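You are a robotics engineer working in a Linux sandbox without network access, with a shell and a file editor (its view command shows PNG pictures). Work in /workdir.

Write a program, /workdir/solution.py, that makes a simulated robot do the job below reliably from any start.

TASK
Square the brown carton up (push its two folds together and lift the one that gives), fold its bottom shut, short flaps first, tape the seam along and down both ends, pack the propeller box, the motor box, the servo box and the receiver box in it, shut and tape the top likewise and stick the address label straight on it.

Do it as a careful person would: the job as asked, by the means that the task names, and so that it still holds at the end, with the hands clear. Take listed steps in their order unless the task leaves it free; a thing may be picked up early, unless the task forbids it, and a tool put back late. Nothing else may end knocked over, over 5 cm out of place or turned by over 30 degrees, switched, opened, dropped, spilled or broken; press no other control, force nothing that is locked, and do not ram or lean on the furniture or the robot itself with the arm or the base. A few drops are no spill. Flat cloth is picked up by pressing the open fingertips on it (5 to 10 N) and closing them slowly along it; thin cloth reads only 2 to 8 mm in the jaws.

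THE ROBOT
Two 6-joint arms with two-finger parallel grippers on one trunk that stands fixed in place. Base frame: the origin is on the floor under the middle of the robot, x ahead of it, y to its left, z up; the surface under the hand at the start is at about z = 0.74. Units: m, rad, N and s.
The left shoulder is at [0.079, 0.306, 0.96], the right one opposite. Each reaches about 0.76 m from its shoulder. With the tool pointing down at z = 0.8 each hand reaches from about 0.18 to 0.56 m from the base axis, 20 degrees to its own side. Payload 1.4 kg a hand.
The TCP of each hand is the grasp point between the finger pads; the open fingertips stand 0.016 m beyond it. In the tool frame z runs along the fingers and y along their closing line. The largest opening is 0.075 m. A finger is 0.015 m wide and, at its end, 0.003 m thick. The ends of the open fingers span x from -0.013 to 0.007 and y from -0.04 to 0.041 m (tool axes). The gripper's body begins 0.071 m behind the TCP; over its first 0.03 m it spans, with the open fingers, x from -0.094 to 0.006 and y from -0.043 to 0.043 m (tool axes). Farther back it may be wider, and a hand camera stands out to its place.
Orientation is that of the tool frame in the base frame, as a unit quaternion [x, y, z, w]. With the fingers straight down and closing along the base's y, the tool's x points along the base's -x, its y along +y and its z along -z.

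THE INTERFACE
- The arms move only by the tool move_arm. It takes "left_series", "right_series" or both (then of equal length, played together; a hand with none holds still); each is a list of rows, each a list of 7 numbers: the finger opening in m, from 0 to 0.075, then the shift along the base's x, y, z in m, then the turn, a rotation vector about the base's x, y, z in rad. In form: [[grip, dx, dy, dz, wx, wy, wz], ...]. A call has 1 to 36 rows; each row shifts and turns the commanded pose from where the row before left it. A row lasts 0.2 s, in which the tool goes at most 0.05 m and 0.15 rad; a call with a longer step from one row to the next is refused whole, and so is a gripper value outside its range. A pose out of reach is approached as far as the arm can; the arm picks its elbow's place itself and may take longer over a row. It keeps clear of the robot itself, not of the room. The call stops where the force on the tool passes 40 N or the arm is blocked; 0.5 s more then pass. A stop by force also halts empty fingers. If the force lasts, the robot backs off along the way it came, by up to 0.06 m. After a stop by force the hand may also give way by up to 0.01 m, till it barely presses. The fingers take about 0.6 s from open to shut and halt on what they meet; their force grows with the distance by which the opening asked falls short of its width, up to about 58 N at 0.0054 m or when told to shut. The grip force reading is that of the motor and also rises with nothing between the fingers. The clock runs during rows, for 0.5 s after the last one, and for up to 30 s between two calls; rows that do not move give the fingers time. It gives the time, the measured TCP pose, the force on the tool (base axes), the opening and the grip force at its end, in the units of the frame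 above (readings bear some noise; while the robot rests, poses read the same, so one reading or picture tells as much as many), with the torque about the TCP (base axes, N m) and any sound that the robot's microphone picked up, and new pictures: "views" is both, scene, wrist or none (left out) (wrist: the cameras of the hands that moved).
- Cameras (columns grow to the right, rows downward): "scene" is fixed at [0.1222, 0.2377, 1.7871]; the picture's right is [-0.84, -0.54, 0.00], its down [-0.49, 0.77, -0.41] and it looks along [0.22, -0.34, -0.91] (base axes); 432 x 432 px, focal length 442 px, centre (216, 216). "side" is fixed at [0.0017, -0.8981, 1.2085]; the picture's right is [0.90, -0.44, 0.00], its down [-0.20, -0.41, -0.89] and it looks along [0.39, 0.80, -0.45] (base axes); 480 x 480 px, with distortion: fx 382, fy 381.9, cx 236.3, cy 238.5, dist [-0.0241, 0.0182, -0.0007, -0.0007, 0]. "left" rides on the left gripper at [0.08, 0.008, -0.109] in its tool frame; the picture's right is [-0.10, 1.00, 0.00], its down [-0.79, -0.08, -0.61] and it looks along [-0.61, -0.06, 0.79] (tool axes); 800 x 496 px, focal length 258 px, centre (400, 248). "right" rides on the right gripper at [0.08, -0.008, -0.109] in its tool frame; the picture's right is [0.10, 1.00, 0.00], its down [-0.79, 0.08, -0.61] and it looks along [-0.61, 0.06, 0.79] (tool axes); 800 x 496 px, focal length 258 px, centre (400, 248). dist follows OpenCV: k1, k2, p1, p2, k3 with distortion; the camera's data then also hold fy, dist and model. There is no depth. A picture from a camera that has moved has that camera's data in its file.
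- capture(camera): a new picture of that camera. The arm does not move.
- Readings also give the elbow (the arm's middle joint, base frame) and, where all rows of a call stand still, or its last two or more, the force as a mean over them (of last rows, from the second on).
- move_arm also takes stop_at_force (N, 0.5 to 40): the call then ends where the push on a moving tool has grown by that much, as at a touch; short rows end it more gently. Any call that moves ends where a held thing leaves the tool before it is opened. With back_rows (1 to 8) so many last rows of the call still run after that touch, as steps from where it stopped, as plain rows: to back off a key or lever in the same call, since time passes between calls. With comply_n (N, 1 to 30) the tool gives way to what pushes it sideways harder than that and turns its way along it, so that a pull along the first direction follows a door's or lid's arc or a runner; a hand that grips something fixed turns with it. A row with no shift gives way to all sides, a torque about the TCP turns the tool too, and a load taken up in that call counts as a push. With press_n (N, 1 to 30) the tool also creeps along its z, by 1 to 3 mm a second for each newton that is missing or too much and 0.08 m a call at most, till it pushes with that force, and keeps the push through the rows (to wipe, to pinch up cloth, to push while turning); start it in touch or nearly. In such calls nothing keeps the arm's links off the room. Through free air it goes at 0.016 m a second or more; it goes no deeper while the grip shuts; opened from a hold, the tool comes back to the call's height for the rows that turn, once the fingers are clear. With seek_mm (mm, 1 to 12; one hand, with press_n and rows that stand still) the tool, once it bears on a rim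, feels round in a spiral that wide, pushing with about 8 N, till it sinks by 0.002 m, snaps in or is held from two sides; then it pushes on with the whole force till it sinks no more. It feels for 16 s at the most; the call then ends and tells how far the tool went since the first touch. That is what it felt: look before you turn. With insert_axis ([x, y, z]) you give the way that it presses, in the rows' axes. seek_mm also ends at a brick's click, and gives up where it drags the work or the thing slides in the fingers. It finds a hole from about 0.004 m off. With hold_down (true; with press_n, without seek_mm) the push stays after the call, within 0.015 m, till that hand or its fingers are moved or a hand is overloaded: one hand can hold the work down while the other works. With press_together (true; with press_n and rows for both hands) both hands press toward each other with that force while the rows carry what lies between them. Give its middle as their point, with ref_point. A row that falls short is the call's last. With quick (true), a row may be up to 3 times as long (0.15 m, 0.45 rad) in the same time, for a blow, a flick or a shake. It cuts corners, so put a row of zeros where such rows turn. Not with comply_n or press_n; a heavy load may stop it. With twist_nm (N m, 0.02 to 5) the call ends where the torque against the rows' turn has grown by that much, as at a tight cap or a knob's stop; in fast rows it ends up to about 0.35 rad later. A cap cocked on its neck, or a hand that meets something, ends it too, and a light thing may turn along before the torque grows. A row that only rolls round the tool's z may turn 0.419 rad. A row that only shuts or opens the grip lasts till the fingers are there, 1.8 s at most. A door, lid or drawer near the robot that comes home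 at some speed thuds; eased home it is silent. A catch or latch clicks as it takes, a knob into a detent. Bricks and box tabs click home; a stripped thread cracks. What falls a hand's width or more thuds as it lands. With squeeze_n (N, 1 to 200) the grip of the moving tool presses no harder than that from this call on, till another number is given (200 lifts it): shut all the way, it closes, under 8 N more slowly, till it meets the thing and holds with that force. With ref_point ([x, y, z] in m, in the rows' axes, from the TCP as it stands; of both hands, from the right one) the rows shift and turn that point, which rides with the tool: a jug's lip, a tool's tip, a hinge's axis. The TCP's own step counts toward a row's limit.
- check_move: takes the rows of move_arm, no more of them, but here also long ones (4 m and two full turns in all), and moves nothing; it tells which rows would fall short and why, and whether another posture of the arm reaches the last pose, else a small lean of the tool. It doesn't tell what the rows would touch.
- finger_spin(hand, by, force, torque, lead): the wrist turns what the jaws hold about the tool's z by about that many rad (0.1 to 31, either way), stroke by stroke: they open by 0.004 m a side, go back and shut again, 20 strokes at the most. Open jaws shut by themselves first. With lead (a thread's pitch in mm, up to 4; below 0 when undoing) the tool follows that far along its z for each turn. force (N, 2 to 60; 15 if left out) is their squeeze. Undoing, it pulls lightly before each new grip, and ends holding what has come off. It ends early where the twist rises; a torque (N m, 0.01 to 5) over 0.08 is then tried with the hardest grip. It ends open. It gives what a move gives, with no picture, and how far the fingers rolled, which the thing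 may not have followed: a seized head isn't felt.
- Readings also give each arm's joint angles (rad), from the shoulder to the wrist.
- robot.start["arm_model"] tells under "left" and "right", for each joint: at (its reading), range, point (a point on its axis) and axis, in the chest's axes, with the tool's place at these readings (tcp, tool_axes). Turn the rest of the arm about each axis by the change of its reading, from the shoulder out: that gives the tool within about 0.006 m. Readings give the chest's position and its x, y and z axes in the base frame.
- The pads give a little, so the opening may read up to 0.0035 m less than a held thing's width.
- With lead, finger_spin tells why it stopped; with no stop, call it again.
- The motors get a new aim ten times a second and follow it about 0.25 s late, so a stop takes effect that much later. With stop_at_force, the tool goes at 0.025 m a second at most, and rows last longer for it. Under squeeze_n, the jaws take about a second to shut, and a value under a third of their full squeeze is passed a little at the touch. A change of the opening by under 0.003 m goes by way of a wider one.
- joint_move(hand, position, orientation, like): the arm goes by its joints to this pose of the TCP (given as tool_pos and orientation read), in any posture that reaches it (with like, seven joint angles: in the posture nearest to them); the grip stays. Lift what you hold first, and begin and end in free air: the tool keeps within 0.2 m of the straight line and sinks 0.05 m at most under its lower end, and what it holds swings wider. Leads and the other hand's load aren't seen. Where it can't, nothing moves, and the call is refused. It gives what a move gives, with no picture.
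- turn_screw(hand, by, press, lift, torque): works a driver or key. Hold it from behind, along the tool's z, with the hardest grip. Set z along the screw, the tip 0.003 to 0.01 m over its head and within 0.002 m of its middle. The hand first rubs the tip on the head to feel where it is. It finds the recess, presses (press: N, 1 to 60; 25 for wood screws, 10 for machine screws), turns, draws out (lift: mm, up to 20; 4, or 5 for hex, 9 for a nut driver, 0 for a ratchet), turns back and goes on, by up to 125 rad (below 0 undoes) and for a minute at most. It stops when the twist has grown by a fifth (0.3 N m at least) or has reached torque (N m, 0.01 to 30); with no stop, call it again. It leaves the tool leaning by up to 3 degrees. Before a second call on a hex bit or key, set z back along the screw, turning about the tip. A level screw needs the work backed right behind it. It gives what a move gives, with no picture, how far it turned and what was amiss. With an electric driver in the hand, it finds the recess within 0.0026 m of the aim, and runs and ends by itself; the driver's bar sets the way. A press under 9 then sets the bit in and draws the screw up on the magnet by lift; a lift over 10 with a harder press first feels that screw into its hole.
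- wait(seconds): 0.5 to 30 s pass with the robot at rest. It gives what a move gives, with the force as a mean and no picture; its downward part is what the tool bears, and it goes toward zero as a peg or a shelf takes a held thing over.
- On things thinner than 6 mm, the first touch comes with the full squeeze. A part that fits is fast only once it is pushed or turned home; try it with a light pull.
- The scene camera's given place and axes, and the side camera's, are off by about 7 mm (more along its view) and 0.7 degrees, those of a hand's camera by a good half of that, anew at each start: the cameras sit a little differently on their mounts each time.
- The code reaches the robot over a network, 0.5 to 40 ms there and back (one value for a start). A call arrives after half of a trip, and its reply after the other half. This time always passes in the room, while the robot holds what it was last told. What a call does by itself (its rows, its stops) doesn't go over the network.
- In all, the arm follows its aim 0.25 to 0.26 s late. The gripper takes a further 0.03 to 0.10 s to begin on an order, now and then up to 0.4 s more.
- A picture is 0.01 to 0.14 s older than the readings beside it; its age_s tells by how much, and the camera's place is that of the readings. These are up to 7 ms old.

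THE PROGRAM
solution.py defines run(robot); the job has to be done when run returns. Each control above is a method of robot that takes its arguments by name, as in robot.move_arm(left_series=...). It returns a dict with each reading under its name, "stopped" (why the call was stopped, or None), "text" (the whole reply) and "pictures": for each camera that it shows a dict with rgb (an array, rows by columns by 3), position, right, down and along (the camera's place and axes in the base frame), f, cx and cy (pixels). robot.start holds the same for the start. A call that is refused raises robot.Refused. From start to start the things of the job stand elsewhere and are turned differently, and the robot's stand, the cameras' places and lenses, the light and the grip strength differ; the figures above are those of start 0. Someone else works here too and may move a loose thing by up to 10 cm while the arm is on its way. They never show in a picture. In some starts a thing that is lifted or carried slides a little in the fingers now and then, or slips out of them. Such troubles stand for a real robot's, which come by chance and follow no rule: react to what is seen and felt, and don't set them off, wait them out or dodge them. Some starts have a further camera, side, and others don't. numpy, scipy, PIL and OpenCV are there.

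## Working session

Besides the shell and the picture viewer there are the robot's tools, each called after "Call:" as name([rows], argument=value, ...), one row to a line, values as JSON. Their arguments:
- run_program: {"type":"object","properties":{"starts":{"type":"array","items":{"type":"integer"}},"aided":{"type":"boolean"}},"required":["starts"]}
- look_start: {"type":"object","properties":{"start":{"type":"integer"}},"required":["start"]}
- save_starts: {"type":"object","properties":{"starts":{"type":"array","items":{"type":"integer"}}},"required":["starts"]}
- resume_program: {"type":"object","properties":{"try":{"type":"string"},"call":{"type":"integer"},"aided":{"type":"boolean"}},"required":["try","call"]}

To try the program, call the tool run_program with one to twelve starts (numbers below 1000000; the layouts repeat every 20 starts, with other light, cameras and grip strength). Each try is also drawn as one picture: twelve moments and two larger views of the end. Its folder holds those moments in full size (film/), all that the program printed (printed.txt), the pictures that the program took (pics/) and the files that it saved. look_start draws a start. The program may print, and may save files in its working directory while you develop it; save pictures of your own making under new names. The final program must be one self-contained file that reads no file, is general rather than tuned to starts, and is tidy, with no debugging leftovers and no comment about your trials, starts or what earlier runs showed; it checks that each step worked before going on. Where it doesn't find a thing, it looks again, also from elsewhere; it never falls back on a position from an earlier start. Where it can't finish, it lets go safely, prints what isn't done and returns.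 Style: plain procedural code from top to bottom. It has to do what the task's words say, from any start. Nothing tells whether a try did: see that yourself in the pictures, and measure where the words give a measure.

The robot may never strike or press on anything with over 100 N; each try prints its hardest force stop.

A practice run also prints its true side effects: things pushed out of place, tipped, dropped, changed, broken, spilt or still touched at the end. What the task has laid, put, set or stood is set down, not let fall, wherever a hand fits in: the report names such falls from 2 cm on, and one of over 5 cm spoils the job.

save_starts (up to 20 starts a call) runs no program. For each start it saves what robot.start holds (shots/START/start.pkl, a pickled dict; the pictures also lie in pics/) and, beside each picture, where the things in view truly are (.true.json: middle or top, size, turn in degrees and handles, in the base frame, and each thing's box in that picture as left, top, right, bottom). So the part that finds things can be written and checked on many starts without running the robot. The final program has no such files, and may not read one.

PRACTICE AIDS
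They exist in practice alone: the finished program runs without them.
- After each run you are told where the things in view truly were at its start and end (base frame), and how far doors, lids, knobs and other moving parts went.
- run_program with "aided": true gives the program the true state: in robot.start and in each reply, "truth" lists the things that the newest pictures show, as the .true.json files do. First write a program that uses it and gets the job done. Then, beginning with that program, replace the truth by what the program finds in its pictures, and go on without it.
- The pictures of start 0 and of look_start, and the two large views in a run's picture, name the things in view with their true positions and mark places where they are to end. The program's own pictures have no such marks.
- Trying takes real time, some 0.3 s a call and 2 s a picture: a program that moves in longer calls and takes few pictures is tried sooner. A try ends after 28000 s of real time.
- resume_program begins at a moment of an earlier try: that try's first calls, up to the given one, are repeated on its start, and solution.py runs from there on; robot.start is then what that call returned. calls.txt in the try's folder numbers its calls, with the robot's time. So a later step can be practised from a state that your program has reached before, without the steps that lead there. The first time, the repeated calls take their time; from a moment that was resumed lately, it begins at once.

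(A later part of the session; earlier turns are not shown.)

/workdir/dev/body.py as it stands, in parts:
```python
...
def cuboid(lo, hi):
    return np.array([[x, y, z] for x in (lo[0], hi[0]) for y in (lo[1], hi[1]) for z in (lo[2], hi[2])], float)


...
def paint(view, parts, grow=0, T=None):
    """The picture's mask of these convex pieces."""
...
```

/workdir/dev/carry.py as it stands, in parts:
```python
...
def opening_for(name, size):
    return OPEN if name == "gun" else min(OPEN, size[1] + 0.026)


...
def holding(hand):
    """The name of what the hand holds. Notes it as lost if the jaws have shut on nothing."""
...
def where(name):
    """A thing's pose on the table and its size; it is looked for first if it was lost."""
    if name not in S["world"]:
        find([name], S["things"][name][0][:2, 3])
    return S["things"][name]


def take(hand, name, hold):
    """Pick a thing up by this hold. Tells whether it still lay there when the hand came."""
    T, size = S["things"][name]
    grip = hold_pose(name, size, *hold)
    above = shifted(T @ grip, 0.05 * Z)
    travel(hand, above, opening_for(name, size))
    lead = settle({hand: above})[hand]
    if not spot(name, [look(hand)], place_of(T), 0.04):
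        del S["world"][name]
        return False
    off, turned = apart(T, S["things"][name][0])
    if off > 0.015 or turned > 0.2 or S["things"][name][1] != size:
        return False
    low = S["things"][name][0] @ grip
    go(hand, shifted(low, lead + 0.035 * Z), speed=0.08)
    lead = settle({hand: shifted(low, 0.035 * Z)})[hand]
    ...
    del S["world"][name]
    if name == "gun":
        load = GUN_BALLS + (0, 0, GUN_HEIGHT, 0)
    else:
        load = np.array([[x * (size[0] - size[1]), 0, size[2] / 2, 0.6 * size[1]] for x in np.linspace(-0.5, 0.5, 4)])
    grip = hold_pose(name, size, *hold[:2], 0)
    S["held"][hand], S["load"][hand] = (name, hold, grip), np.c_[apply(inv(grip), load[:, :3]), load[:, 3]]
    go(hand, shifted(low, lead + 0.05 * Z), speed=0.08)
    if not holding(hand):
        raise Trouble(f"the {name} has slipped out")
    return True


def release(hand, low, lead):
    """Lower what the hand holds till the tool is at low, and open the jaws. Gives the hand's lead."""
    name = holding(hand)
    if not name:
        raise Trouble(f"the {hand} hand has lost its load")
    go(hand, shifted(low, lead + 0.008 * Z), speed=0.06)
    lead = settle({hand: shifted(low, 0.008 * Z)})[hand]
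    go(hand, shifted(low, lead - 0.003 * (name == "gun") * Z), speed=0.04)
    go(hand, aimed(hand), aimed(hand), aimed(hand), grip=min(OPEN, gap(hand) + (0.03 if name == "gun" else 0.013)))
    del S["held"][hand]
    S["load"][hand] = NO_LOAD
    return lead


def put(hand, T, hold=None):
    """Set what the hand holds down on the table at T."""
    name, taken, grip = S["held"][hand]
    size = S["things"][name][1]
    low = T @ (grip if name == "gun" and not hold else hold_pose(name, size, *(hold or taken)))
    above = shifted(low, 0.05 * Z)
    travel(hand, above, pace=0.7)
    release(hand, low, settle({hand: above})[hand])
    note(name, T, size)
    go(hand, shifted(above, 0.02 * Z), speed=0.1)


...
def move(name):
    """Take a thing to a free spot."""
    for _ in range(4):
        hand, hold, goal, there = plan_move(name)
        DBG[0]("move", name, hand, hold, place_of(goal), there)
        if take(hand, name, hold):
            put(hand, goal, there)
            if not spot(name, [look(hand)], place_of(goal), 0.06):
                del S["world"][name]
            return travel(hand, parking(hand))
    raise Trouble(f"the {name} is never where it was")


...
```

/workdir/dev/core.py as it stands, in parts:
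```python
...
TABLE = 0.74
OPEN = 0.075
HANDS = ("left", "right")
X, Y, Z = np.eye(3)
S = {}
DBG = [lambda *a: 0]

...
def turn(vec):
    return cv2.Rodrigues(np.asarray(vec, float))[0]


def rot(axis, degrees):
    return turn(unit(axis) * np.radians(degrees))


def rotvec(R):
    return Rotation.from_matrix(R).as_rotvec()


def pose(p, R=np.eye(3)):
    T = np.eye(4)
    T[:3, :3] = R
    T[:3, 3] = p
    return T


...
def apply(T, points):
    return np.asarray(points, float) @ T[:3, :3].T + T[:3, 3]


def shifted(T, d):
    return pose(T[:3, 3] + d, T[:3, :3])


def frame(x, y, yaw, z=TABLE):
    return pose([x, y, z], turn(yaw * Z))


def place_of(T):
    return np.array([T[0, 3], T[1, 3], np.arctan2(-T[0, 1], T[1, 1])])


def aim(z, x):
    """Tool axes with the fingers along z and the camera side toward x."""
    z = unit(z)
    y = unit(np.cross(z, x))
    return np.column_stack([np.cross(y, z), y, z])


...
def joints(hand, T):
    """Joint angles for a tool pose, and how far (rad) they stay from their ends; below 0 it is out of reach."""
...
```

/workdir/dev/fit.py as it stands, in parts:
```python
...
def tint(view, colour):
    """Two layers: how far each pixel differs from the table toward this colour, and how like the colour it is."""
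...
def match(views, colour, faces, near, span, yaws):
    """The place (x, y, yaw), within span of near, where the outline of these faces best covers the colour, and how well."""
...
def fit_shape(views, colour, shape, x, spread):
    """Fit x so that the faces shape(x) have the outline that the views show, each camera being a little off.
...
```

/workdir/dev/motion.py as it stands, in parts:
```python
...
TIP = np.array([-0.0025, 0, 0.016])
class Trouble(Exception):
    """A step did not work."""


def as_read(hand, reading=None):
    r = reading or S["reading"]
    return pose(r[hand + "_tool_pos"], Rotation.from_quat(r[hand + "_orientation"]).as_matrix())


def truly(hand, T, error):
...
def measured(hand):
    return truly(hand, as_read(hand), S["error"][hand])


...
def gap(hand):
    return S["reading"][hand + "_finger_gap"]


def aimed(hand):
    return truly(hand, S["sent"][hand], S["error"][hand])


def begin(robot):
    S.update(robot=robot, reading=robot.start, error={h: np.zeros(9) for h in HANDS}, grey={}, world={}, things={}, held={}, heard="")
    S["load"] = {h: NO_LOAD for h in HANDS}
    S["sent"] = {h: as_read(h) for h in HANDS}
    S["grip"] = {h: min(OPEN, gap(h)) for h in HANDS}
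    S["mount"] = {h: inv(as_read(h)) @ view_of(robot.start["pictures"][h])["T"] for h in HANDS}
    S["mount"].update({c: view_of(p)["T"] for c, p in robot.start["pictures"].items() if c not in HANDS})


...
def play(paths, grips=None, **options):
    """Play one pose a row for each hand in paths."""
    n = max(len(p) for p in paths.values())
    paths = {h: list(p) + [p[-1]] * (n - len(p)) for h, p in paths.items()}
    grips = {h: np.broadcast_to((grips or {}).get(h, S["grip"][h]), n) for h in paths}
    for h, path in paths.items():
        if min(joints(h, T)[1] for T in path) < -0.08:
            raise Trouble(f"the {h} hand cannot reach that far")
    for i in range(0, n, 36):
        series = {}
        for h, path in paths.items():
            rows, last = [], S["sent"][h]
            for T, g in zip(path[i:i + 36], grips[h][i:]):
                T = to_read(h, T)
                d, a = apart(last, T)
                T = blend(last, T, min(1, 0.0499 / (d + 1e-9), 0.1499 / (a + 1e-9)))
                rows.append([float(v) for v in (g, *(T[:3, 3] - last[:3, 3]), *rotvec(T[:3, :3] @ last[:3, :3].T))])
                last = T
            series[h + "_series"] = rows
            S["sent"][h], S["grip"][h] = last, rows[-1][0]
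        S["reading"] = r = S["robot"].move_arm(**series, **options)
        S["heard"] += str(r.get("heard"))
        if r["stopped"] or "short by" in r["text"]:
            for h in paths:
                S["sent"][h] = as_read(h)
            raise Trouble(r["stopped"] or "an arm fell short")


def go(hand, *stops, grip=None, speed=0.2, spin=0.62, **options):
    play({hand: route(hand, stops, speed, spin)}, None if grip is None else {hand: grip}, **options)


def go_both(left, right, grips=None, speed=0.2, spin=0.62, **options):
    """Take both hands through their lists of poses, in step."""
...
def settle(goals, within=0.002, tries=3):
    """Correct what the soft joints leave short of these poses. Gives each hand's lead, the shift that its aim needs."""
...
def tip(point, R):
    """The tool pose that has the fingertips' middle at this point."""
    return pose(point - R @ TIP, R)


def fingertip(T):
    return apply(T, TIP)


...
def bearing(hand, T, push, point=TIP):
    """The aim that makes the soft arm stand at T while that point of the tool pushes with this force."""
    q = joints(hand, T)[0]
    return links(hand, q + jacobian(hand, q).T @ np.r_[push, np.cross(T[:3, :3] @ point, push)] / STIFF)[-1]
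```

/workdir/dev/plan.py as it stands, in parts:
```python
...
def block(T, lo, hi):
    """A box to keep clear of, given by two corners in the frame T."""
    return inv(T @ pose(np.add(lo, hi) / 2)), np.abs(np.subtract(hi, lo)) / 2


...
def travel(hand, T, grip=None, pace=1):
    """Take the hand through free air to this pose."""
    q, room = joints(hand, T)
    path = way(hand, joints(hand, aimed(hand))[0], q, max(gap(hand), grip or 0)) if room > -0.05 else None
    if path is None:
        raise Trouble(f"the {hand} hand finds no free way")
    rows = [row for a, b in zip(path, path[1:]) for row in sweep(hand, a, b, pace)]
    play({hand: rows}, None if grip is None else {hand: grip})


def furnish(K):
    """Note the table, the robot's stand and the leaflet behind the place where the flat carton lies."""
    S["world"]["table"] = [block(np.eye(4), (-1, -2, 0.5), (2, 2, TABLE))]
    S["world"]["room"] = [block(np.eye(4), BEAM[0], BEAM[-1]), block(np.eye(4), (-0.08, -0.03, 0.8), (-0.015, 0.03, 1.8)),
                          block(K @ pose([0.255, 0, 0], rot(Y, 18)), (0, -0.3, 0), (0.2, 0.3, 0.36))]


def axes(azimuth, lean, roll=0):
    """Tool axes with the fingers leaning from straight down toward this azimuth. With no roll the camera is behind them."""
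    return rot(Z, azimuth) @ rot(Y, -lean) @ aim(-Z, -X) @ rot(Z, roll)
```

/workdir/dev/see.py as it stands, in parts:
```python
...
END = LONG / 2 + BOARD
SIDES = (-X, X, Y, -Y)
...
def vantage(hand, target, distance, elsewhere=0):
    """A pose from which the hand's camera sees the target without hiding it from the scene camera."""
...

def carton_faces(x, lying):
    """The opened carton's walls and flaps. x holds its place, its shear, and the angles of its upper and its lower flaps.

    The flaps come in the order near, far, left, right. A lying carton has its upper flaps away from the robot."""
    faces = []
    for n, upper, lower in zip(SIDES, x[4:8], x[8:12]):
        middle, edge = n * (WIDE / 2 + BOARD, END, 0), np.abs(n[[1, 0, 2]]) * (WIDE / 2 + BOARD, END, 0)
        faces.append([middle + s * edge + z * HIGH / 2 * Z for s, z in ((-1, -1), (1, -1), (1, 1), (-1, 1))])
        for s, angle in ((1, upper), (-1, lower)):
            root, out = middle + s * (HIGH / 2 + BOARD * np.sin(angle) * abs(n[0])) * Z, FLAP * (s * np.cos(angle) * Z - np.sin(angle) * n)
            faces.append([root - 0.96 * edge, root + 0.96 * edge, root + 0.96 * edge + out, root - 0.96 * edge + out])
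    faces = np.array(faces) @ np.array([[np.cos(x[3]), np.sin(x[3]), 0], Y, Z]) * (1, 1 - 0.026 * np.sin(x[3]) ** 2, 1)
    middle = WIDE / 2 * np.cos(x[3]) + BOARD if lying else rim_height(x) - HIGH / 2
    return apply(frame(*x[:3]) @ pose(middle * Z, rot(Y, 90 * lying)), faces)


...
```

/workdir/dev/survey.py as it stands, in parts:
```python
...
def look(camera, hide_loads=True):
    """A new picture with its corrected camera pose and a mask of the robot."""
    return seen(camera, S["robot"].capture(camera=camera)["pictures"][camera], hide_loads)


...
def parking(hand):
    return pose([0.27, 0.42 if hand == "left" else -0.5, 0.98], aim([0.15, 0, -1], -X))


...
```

View /workdir/tmp/m.png

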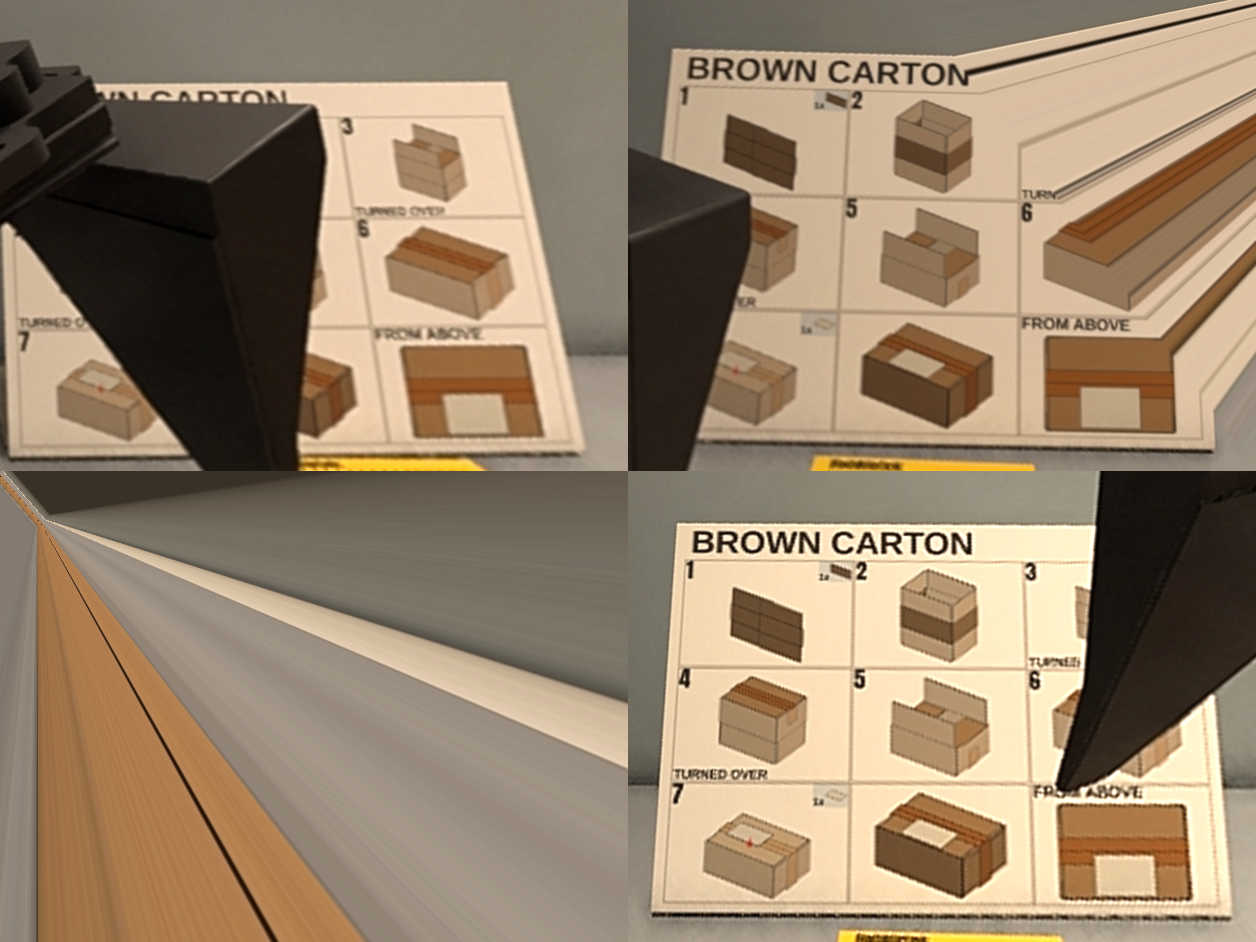

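```bash
cd /workdir/dev; python3 - <<'E'
import re
s=open('motion.py').read()
s=s.replace('''    """A step did not work."""

''','''    """A step did not work."""


def require(condition, complaint):
    if not condition:
        raise Trouble(complaint)

''')
s=s.replace('''        if min(joints(h, T)[1] for T in path) < -0.08:
            raise Trouble(f"the {h} hand cannot reach that far")
''','''        require(min(joints(h, T)[1] for T in path) > -0.08, f"the {h} hand cannot reach that far")
''')
s=s.replace('''things={}, held={}, heard="")''','''things={}, held={}, guesses=[], heard="")''')
open('motion.py','w').write(s)
s=open('plan.py').read()
s=s.replace('''    if path is None:
        raise Trouble(f"the {hand} hand finds no free way")
''','''    require(path, f"the {hand} hand finds no free way")
''')
s=s.replace('''def furnish(K):''','''def hover(hand, T, grip=None, pace=1):
    """Travel to this pose and settle there. Gives the hand's lead."""
    travel(hand, T, grip, pace)
    return settle({hand: T})[hand]


def park(*hands):
    for hand in hands:
        travel(hand, parking(hand))


def furnish(K):''')
open('plan.py','w').write(s)
s=open('see.py').read()
i=s.index('def carton_faces')
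s=s[:i]+'''def carton_faces(x):
    """The carton's walls and flaps. x holds its place, its shear, the angles of its upper and its lower flaps, and whether it lies.

    The flaps come in the order near, far, left, right. A lying carton has its upper flaps away from the robot."""
    faces, lying = [], round(x[12])
    for n, upper, lower in zip(SIDES, x[4:8], x[8:12]):
        middle, edge = n * (WIDE / 2 + BOARD, END, 0), np.abs(n[[1, 0, 2]]) * (WIDE / 2 + BOARD, END, 0)
        faces.append([middle + s * edge + z * HIGH / 2 * Z for s, z in ((-1, -1), (1, -1), (1, 1), (-1, 1))])
        for s, angle in ((1, upper), (-1, lower)):
            root, out = middle + s * (HIGH / 2 + BOARD * np.sin(angle) * abs(n[0])) * Z, FLAP * (s * np.cos(angle) * Z - np.sin(angle) * n)
            faces.append([root - 0.96 * edge, root + 0.96 * edge, root + 0.96 * edge + out, root - 0.96 * edge + out])
    faces = np.array(faces) @ np.array([[np.cos(x[3]), np.sin(x[3]), 0], Y, Z]) * (1, 1 - 0.026 * np.sin(x[3]) ** 2, 1)
    middle = WIDE / 2 * np.cos(x[3]) + BOARD if lying else rim_height(x) - HIGH / 2
    return apply(frame(*x[:3]) @ pose(middle * Z, rot(Y, 90 * lying)), faces)


def rim_height(x):
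    return HIGH + (BOARD if x[8] > 0.8 else FLAP)


def carton_frame():
    """The carton's frame on the table, and the height of its upper hinges when it stands."""
    return frame(*S["carton"][:3]), rim_height(S["carton"])


def shear():
    return np.degrees(S["carton"][3])


def flaps():
    return np.degrees(S["carton"][4:8])


def lying():
    return S["carton"][12] > 0.5


def expect(place=None, shear=None, upper=None, lower=None, lying=None):
    """Change what is believed of the carton (angles in degrees), and what it takes up."""
    x = S["carton"] = S["carton"].copy()
    for part, value, scale in ((x[:3], place, 1), (x[3:4], shear, DEGREE), (x[4:8], upper, DEGREE), (x[8:12], lower, DEGREE), (x[12:], lying, 1)):
        part[:] = part if value is None else np.multiply(value, scale)
    S["guesses"].insert(0, x)
    S["world"]["carton"] = [block(pose(q.mean(0), aim(np.cross(q[1] - q[0], q[3] - q[0]), q[1] - q[0])), -half, half)
                            for q in carton_faces(x) for half in [np.r_[np.linalg.norm(q[[1, 3]] - q[0], axis=1), BOARD] / 2]]


def fit_carton(views, x, search):
    """Fit the carton to these views, beginning at x or, with search, at the place round it that suits the first view best."""
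    shut = np.abs(x[4:12] - np.pi / 2) < 0.02
    spread = np.r_[0.03, 0.03, 0.2, (0.3 if shut.any() else 10) * DEGREE, np.where(shut, 0.1, [12] * 4 + [2] * 4) * DEGREE, 0.001]
    if search:
        faces = carton_faces(np.r_[0, 0, 0, x[3:]]) - TABLE * Z
        x = np.r_[match(views[:1], "brown", faces, x[:3], 0.18, x[2] + np.radians(np.arange(-42, 43, 6)))[0], x[3:]]
    return fit_shape(views, "brown", carton_faces, x, spread)


def see_carton():
    """Measure the carton from three sides, and tell which of the states expected of it since the last look it is in. Gives the views."""
    for k in range(3):
        for hand in HANDS:
            travel(hand, vantage(hand, np.r_[S["carton"][:2], TABLE + 0.08], 0.38, k), pace=0.7 if hand in S["held"] else 1)
        views, best = [look(camera) for camera in ("scene", *HANDS)], (None, 0)
        for search in (False, True):
            for x in S["guesses"]:
                if best[1] < 0.85 - 0.1 * search:
                    fit = fit_carton(views, x, search)
                    DBG[0]("guess", x, *fit)
                    best = fit if fit[1] > best[1] + 0.03 else best
        DBG[0]("carton", *best)
        if best[1] > 0.55:
            S["carton"], S["guesses"] = best[0], []
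            expect()
            return views
    raise Trouble("the carton is not found as it should be")


def check_unmoved():
    """Make sure that no bare table shows where the carton should be."""
    view = look("scene")
    inside = cv2.erode(paint(view, carton_faces(S["carton"])), np.ones((5, 5))) > view["hidden"]
    bare = cv2.morphologyEx((inside & (tint(view, "table")[..., 1] > 0.5)).astype(np.uint8), cv2.MORPH_OPEN, np.ones((3, 3))).sum()
    DBG[0]("bare", bare)
    require(bare < 80, "the carton has moved")
'''
open('see.py','w').write(s)
s=open('core.py').read()
s=s.replace('X, Y, Z = np.eye(3)\n','X, Y, Z = np.eye(3)\nDEGREE = np.pi / 180\n')
open('core.py','w').write(s)
s=open('carry.py').read()
s=s.replace('''    travel(hand, above, opening_for(name, size))
    lead = settle({hand: above})[hand]
''','''    lead = hover(hand, above, opening_for(name, size))
''')
s=s.replace('''    if not holding(hand):
        raise Trouble(f"the {name} has slipped out")
''','''    require(holding(hand), f"the {name} has slipped out")
''')
s=s.replace('''    if not name:
        raise Trouble(f"the {hand} hand has lost its load")
''','''    require(name, f"the {hand} hand has lost its load")
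''')
s=s.replace('''    travel(hand, above, pace=0.7)
    release(hand, low, settle({hand: above})[hand])
''','''    release(hand, low, hover(hand, above, pace=0.7))
''')
s=s.replace("return travel(hand, parking(hand))","return park(hand)")
open('carry.py','w').write(s)
E
cat > handle.py <<'E'
from carry import *

FINGERS = 0.045
OUTER, INNER = TIP - FINGERS / 2 * Y, TIP + FINGERS / 2 * Y
FOLD = LONG / 2 + 0.002


def bed():
    """The frame of the wall on which the lying carton rests."""
    return carton_frame()[0] @ pose(WIDE / 2 * np.sin(S["carton"][3]) * Y)


def expect_opened(B, angle):
    """Believe that the carton lies on the wall at B with its side walls raised to this angle."""
    expect(place_of(B @ pose(-WIDE / 2 * np.cos(angle * DEGREE) * Y)), 90 - angle)


def leaning(B, y, z, lean, part=TIP):
    """The tool's pose with this part at y and z over the bed, its fingers leaning to the left."""
    R = rot(X, lean) @ aim(-Z, -X)
    return B @ pose([0, y, z] - R @ part, R)


def at_folds(B, angle, off=0, heights=(0, 0)):
    """The left fingertips at the fold on the table and the right ones at the fold that gives, raised to this angle."""
    lean = np.interp(angle, [30, 80], [30, 40])
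    below = np.interp(angle, [45, 90], [0.002, 0.026]) * rot(X, -max(angle, 90 - lean)) @ Y
    _, y, z = rot(X, -angle) @ (-WIDE * Y) + below - (FOLD + 0.002 + off) * Y
    return [leaning(B, FOLD + off, heights[0], -32), leaning(B, y, z + heights[1], lean, OUTER)]


def push_folds(steps, lead, speed):
    """Push the folds together through these steps of (bed, angle, force, heights)."""
    poses = []
    for B, angle, push, heights in steps:
        left, right = (shifted(T, lead[h]) for h, T in zip(HANDS, at_folds(B, angle, 0, heights)))
        poses.append((bearing("left", left, -push * B[:3, 1] - 2 * Z * (heights[0] < 0.006)), bearing("right", right, push * B[:3, 1] + Z * (angle > 5), OUTER)))
    go_both(*zip(*poses), speed=speed, spin=0.2)


def meet_folds(B, angle, height):
    """Feel for the table beside both folds and bring the fingertips to them. Gives the table's heights as felt and the hands' leads."""
    def settled(angle, off, heights, within=0.002):
        goals = dict(zip(HANDS, at_folds(B, angle, off, heights)))
        go_both(*[[shifted(goals[h], lead[h])] for h in HANDS], speed=0.06)
        lead.update(settle(goals, within))

    lead = {h: hover(h, T, grip) for h, T, grip in zip(HANDS, at_folds(B, 0, 0.01, (0.05, 0.05)), (0, FINGERS))}
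    check_unmoved()
    settled(0, 0.01, (0.014, 0.014))
    go_both(*[[shifted(T, lead[h])] for h, T in zip(HANDS, at_folds(B, 0, 0.01, (-0.007, -0.007)))], speed=0.03)
    table = np.array([apply(measured(h), part)[2] - TABLE for h, part in zip(HANDS, (TIP, OUTER))])
    DBG[0]("table", table)
    if angle:
        settled(angle, 0.015, table + (0, height))
    settled(angle, 0.003, table + (0, height), 0.0008)
    return table, {h: lead[h] + side * 0.003 * B[:3, 1] for h, side in zip(HANDS, (-1, 1))}


def drag(goal):
    """Slide the flat carton to this place."""
    start, end = bed(), frame(*goal) @ pose(WIDE / 2 * Y)
    table, lead = meet_folds(start, 0, 0.003)
    heights = table + (0, 0.003)
    push_folds([(start, 0, 4, heights), (start, 0, 10, heights)], lead, 0.04)
    push_folds([(end, 0, 10, heights), (end, 0, 0, heights)], lead, 0.04)
    expect(goal)
    go_both(*zip(at_folds(end, 0, 0.012, table + 0.004), at_folds(end, 0, 0.012, (0.05, 0.05))), speed=0.06)
    see_carton()


def bend_over(B, start):
    """Press the right fingertip on the upper wall and take it along past square, so that the creases rest square."""
    def on_top(angle, push, above=0):
        _, y, z = rot(X, -angle) @ (-WIDE * Y) + [0, 0.033 - LONG / 2, 0.007 + above]
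        return bearing("right", leaning(B, y, z, (180 - angle) / 2 - 5, INNER), -push * Z, INNER)

    def swing(first, last):
        go("right", *[on_top(a, np.interp(a, [100, 130], [8, 3])) for a in np.linspace(first, last, 7)], speed=0.08)

    go("right", on_top(start, 8), speed=0.04)
    go("left", leaning(B, FOLD + 0.028, 0.02, -32), leaning(B, FOLD + 0.04, 0.1, -32), speed=0.1)
    expect_opened(B, 135)
    travel("left", parking("left"))
    swing(start, 135)
    swing(135, 90)
    expect_opened(B, 90)
    go("right", on_top(90, 0), on_top(90, 0, 0.05), speed=0.05)


def open_up(shift, height):
    """Push the folds together and lift the one that gives, shift the carton to the right as it stands open, and set its creases."""
    B, angle = bed(), 0 if shear() > 82 else 90 - shear()
    moved = lambda part: B @ pose(-part * shift * Y)
    table, lead = meet_folds(B, angle, height)
    heights = table + (0, height)
    push_folds([(B, angle, 4, heights)], lead, 0.05)
    if angle < 20:
        push_folds([(B, angle, 24, heights)], lead, 0.05)
        push_folds([(B, angle, 24, heights + (0, 0.012))], lead, 0.03)
    lead, heights = {h: np.zeros(3) for h in HANDS}, (table[0], 0.003)
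    push_folds([(B, max(a, angle + 5), push, heights) for a, push in ((8, 20), (12, 16), (20, 12), (30, 9))], lead, 0.06)
    reached = max(30, angle + 5)
    sunk = (apply(measured("right"), OUTER) - apply(at_folds(B, reached)[1], OUTER)) @ B[:3, 1]
    DBG[0]("sunk", sunk)
    require(sunk < 0.011 or angle > 20, "the fold does not give")
    expect_opened(B, 35)
    push_folds([(B, max(a, reached), push, heights) for a, push in ((45, 6), (60, 4))], lead, 0.06)
    lifted = np.add(heights, 0.012)
    push_folds([(moved(part), max(a, reached), push, lifted) for part, a, push in ((0, 62, 4), (0.5, 70, 3), (1, 80, 2))], lead, 0.06)
    expect_opened(moved(1), 55)
    push_folds([(moved(1), 90, 2, np.add(heights, 0.004))], lead, 0.06)
    bend_over(moved(1), 90)
    see_carton()


def clamp_axes(lean, pitch):
    n = rot(Y, pitch) @ Z
    b = np.radians(lean)
    return aim(n * np.sin(b) - Y * np.cos(b), n * np.cos(b) + Y * np.sin(b))


def clamp_and_carry(goal, tumble):
    """Take the carton by its ends and set it down at goal; with tumble, a quarter turn over, away from the robot."""
    start, before, shut = S["carton"][:3], 90 * lying(), flaps()[0] > 80
    corners = cuboid((-0.0885, -END, -0.0545 if S["carton"][8] > 0.8 else -0.136), (0.0885, END, 0.0545 if shut else 0.136))
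    grasp, push = (-0.022 * Z, 14) if shut else (0 * Z, 12)
    lead, twist = np.zeros((2, 3)), np.zeros(3)

    def hands(t, lift, off=0):
        """From t = -1 to 0 the carton swings toward its new yaw, from 0 to 1 it goes to the goal."""
        F = frame(*(start + max(t, 0) * (goal - start))[:2], np.interp(t, [-1, 0, 1], [start[2], min(start[2], goal[2]), goal[2]]))
        yaw, tipped = np.degrees(place_of(F)[2]), 90 * max(t, 0) * tumble
        turned = rot(Y, before + tipped)
        middle = (lift - (corners @ turned[2]).min()) * Z + turned @ grasp
        return (F @ tip(middle + (END + 0.0045 + off) * Y, clamp_axes(33, pitch + tipped)),
                tip(apply(F, middle - (END + 0.003 + off) * Y), axes(max(76, yaw + 55), min(58, 66 - yaw / 2), 80)), F[:3, 1])

    def carry(steps, force, speed):
        poses = [(bearing("left", pose(L[:3, 3] + lead[0], turn(twist) @ L[:3, :3]), -force * a), bearing("right", shifted(R, lead[1]), force * a))
                 for L, R, a in (hands(*step) for step in steps)]
        go_both(*zip(*poses), speed=speed, spin=5 * speed)
        L, R, a = hands(*steps[-1])
        miss = np.array([fingertip(T) - fingertip(measured(h)) for h, T in zip(HANDS, (L, R))])
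        lead[:] += 0.6 * (miss - np.outer(miss @ a, a))
        twist[:] += 0.6 * rotvec(L[:3, :3] @ measured("left")[:3, :3].T)
        DBG[0]("carry", steps[-1], miss, (miss[0] - miss[1]) @ a)

    for pitch in range(122, 155, 4) if tumble else (180,):
        if min(joints("left", hands(t, 0, off)[0])[1] for t, off in ((-1, 0.025), (0, 0))) > 0.1:
            break
    ahead = {h: hover(h, T, OPEN * (h == "left")) for h, T in zip(HANDS, hands(-1, 0, 0.025))}
    check_unmoved()
    go_both(*[[shifted(T, ahead[h])] for h, T in zip(HANDS, hands(-1, 0, -0.003))], speed=0.04)
    carry([(-1, 0)], push, 0.04)
    if tumble and lying():
        expect(goal, -shear(), *np.degrees(S["carton"][[[9, 8, 10, 11], [5, 4, 6, 7]]]), False)
    else:
        expect(goal, lying=tumble or lying())
    carry([(-1, 0.02), (-0.5, 0.02), (0, 0.02)], push, 0.06)
    for part in np.linspace(0, 1, 10)[1:].reshape(3, 3):
        carry([(t, 0.025) for t in part], push, 0.08)
    carry([(1, 0.016)], push, 0.04)
    carry([(1, 0.007)], push, 0.04)
    carry([(1, 0.005)], 0, 0.04)
    go_both(*zip(hands(1, 0.005, 0.03)[:2]), speed=0.06)
    see_carton()


def pinch_pose(hand, F, top, off=0, bent=1):
    """The jaws round the upright short flap on this hand's side."""
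    side, lean, slant = (1, 22, 18) if hand == "left" else (-1, 0, 38)
    return F @ pose([0, side * (LONG + BOARD) / 2, top + off] + rot(X, -lean * bent) @ (0.066 * Z), rot(X, -lean) @ axes(0, slant))


def set_square(goal):
    """Take the standing carton by its short flaps and set it down square at goal."""
    start, (F, top) = S["carton"][:3], carton_frame()
    lead = {h: hover(h, pinch_pose(h, F, top, 0.06, 0.3), OPEN) for h in HANDS}
    check_unmoved()

    def hands(*steps, **options):
        go_both(*[[shifted(pinch_pose(h, frame(*(start + t * (goal - start))), top, off, bent), lead[h]) for t, off, bent in steps] for h in HANDS], **options)

    hands((0, 0, 0.3), speed=0.1)
    go("right", aimed("right"), grip=0, squeeze_n=200)
    hands((0, 0, 1), grips={"left": 0.02}, speed=0.04)
    go("left", aimed("left"), grip=0, squeeze_n=200)
    DBG[0]("pinched", np.array([gap(h) for h in HANDS]))
    require(min(gap(h) for h in HANDS) > 0.0008, "the jaws have missed a short flap")
    expect(goal, 0)
    hands(*[(t, 0.012, 1) for t in np.linspace(0, 1, 5)], speed=0.06, spin=0.3)
    lead = settle({h: pinch_pose(h, frame(*goal), top, 0.012) for h in HANDS})
    hands((1, -0.001, 1), speed=0.04)
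    go("left", aimed("left"), grip=0.02)
    hands((1, -0.001, 0), speed=0.04)
    hands((1, -0.001, 0), grips={h: 0.06 for h in HANDS})
    hands((1, 0.06, 0), speed=0.1)
    see_carton()
E
```

```text
(no output)
```

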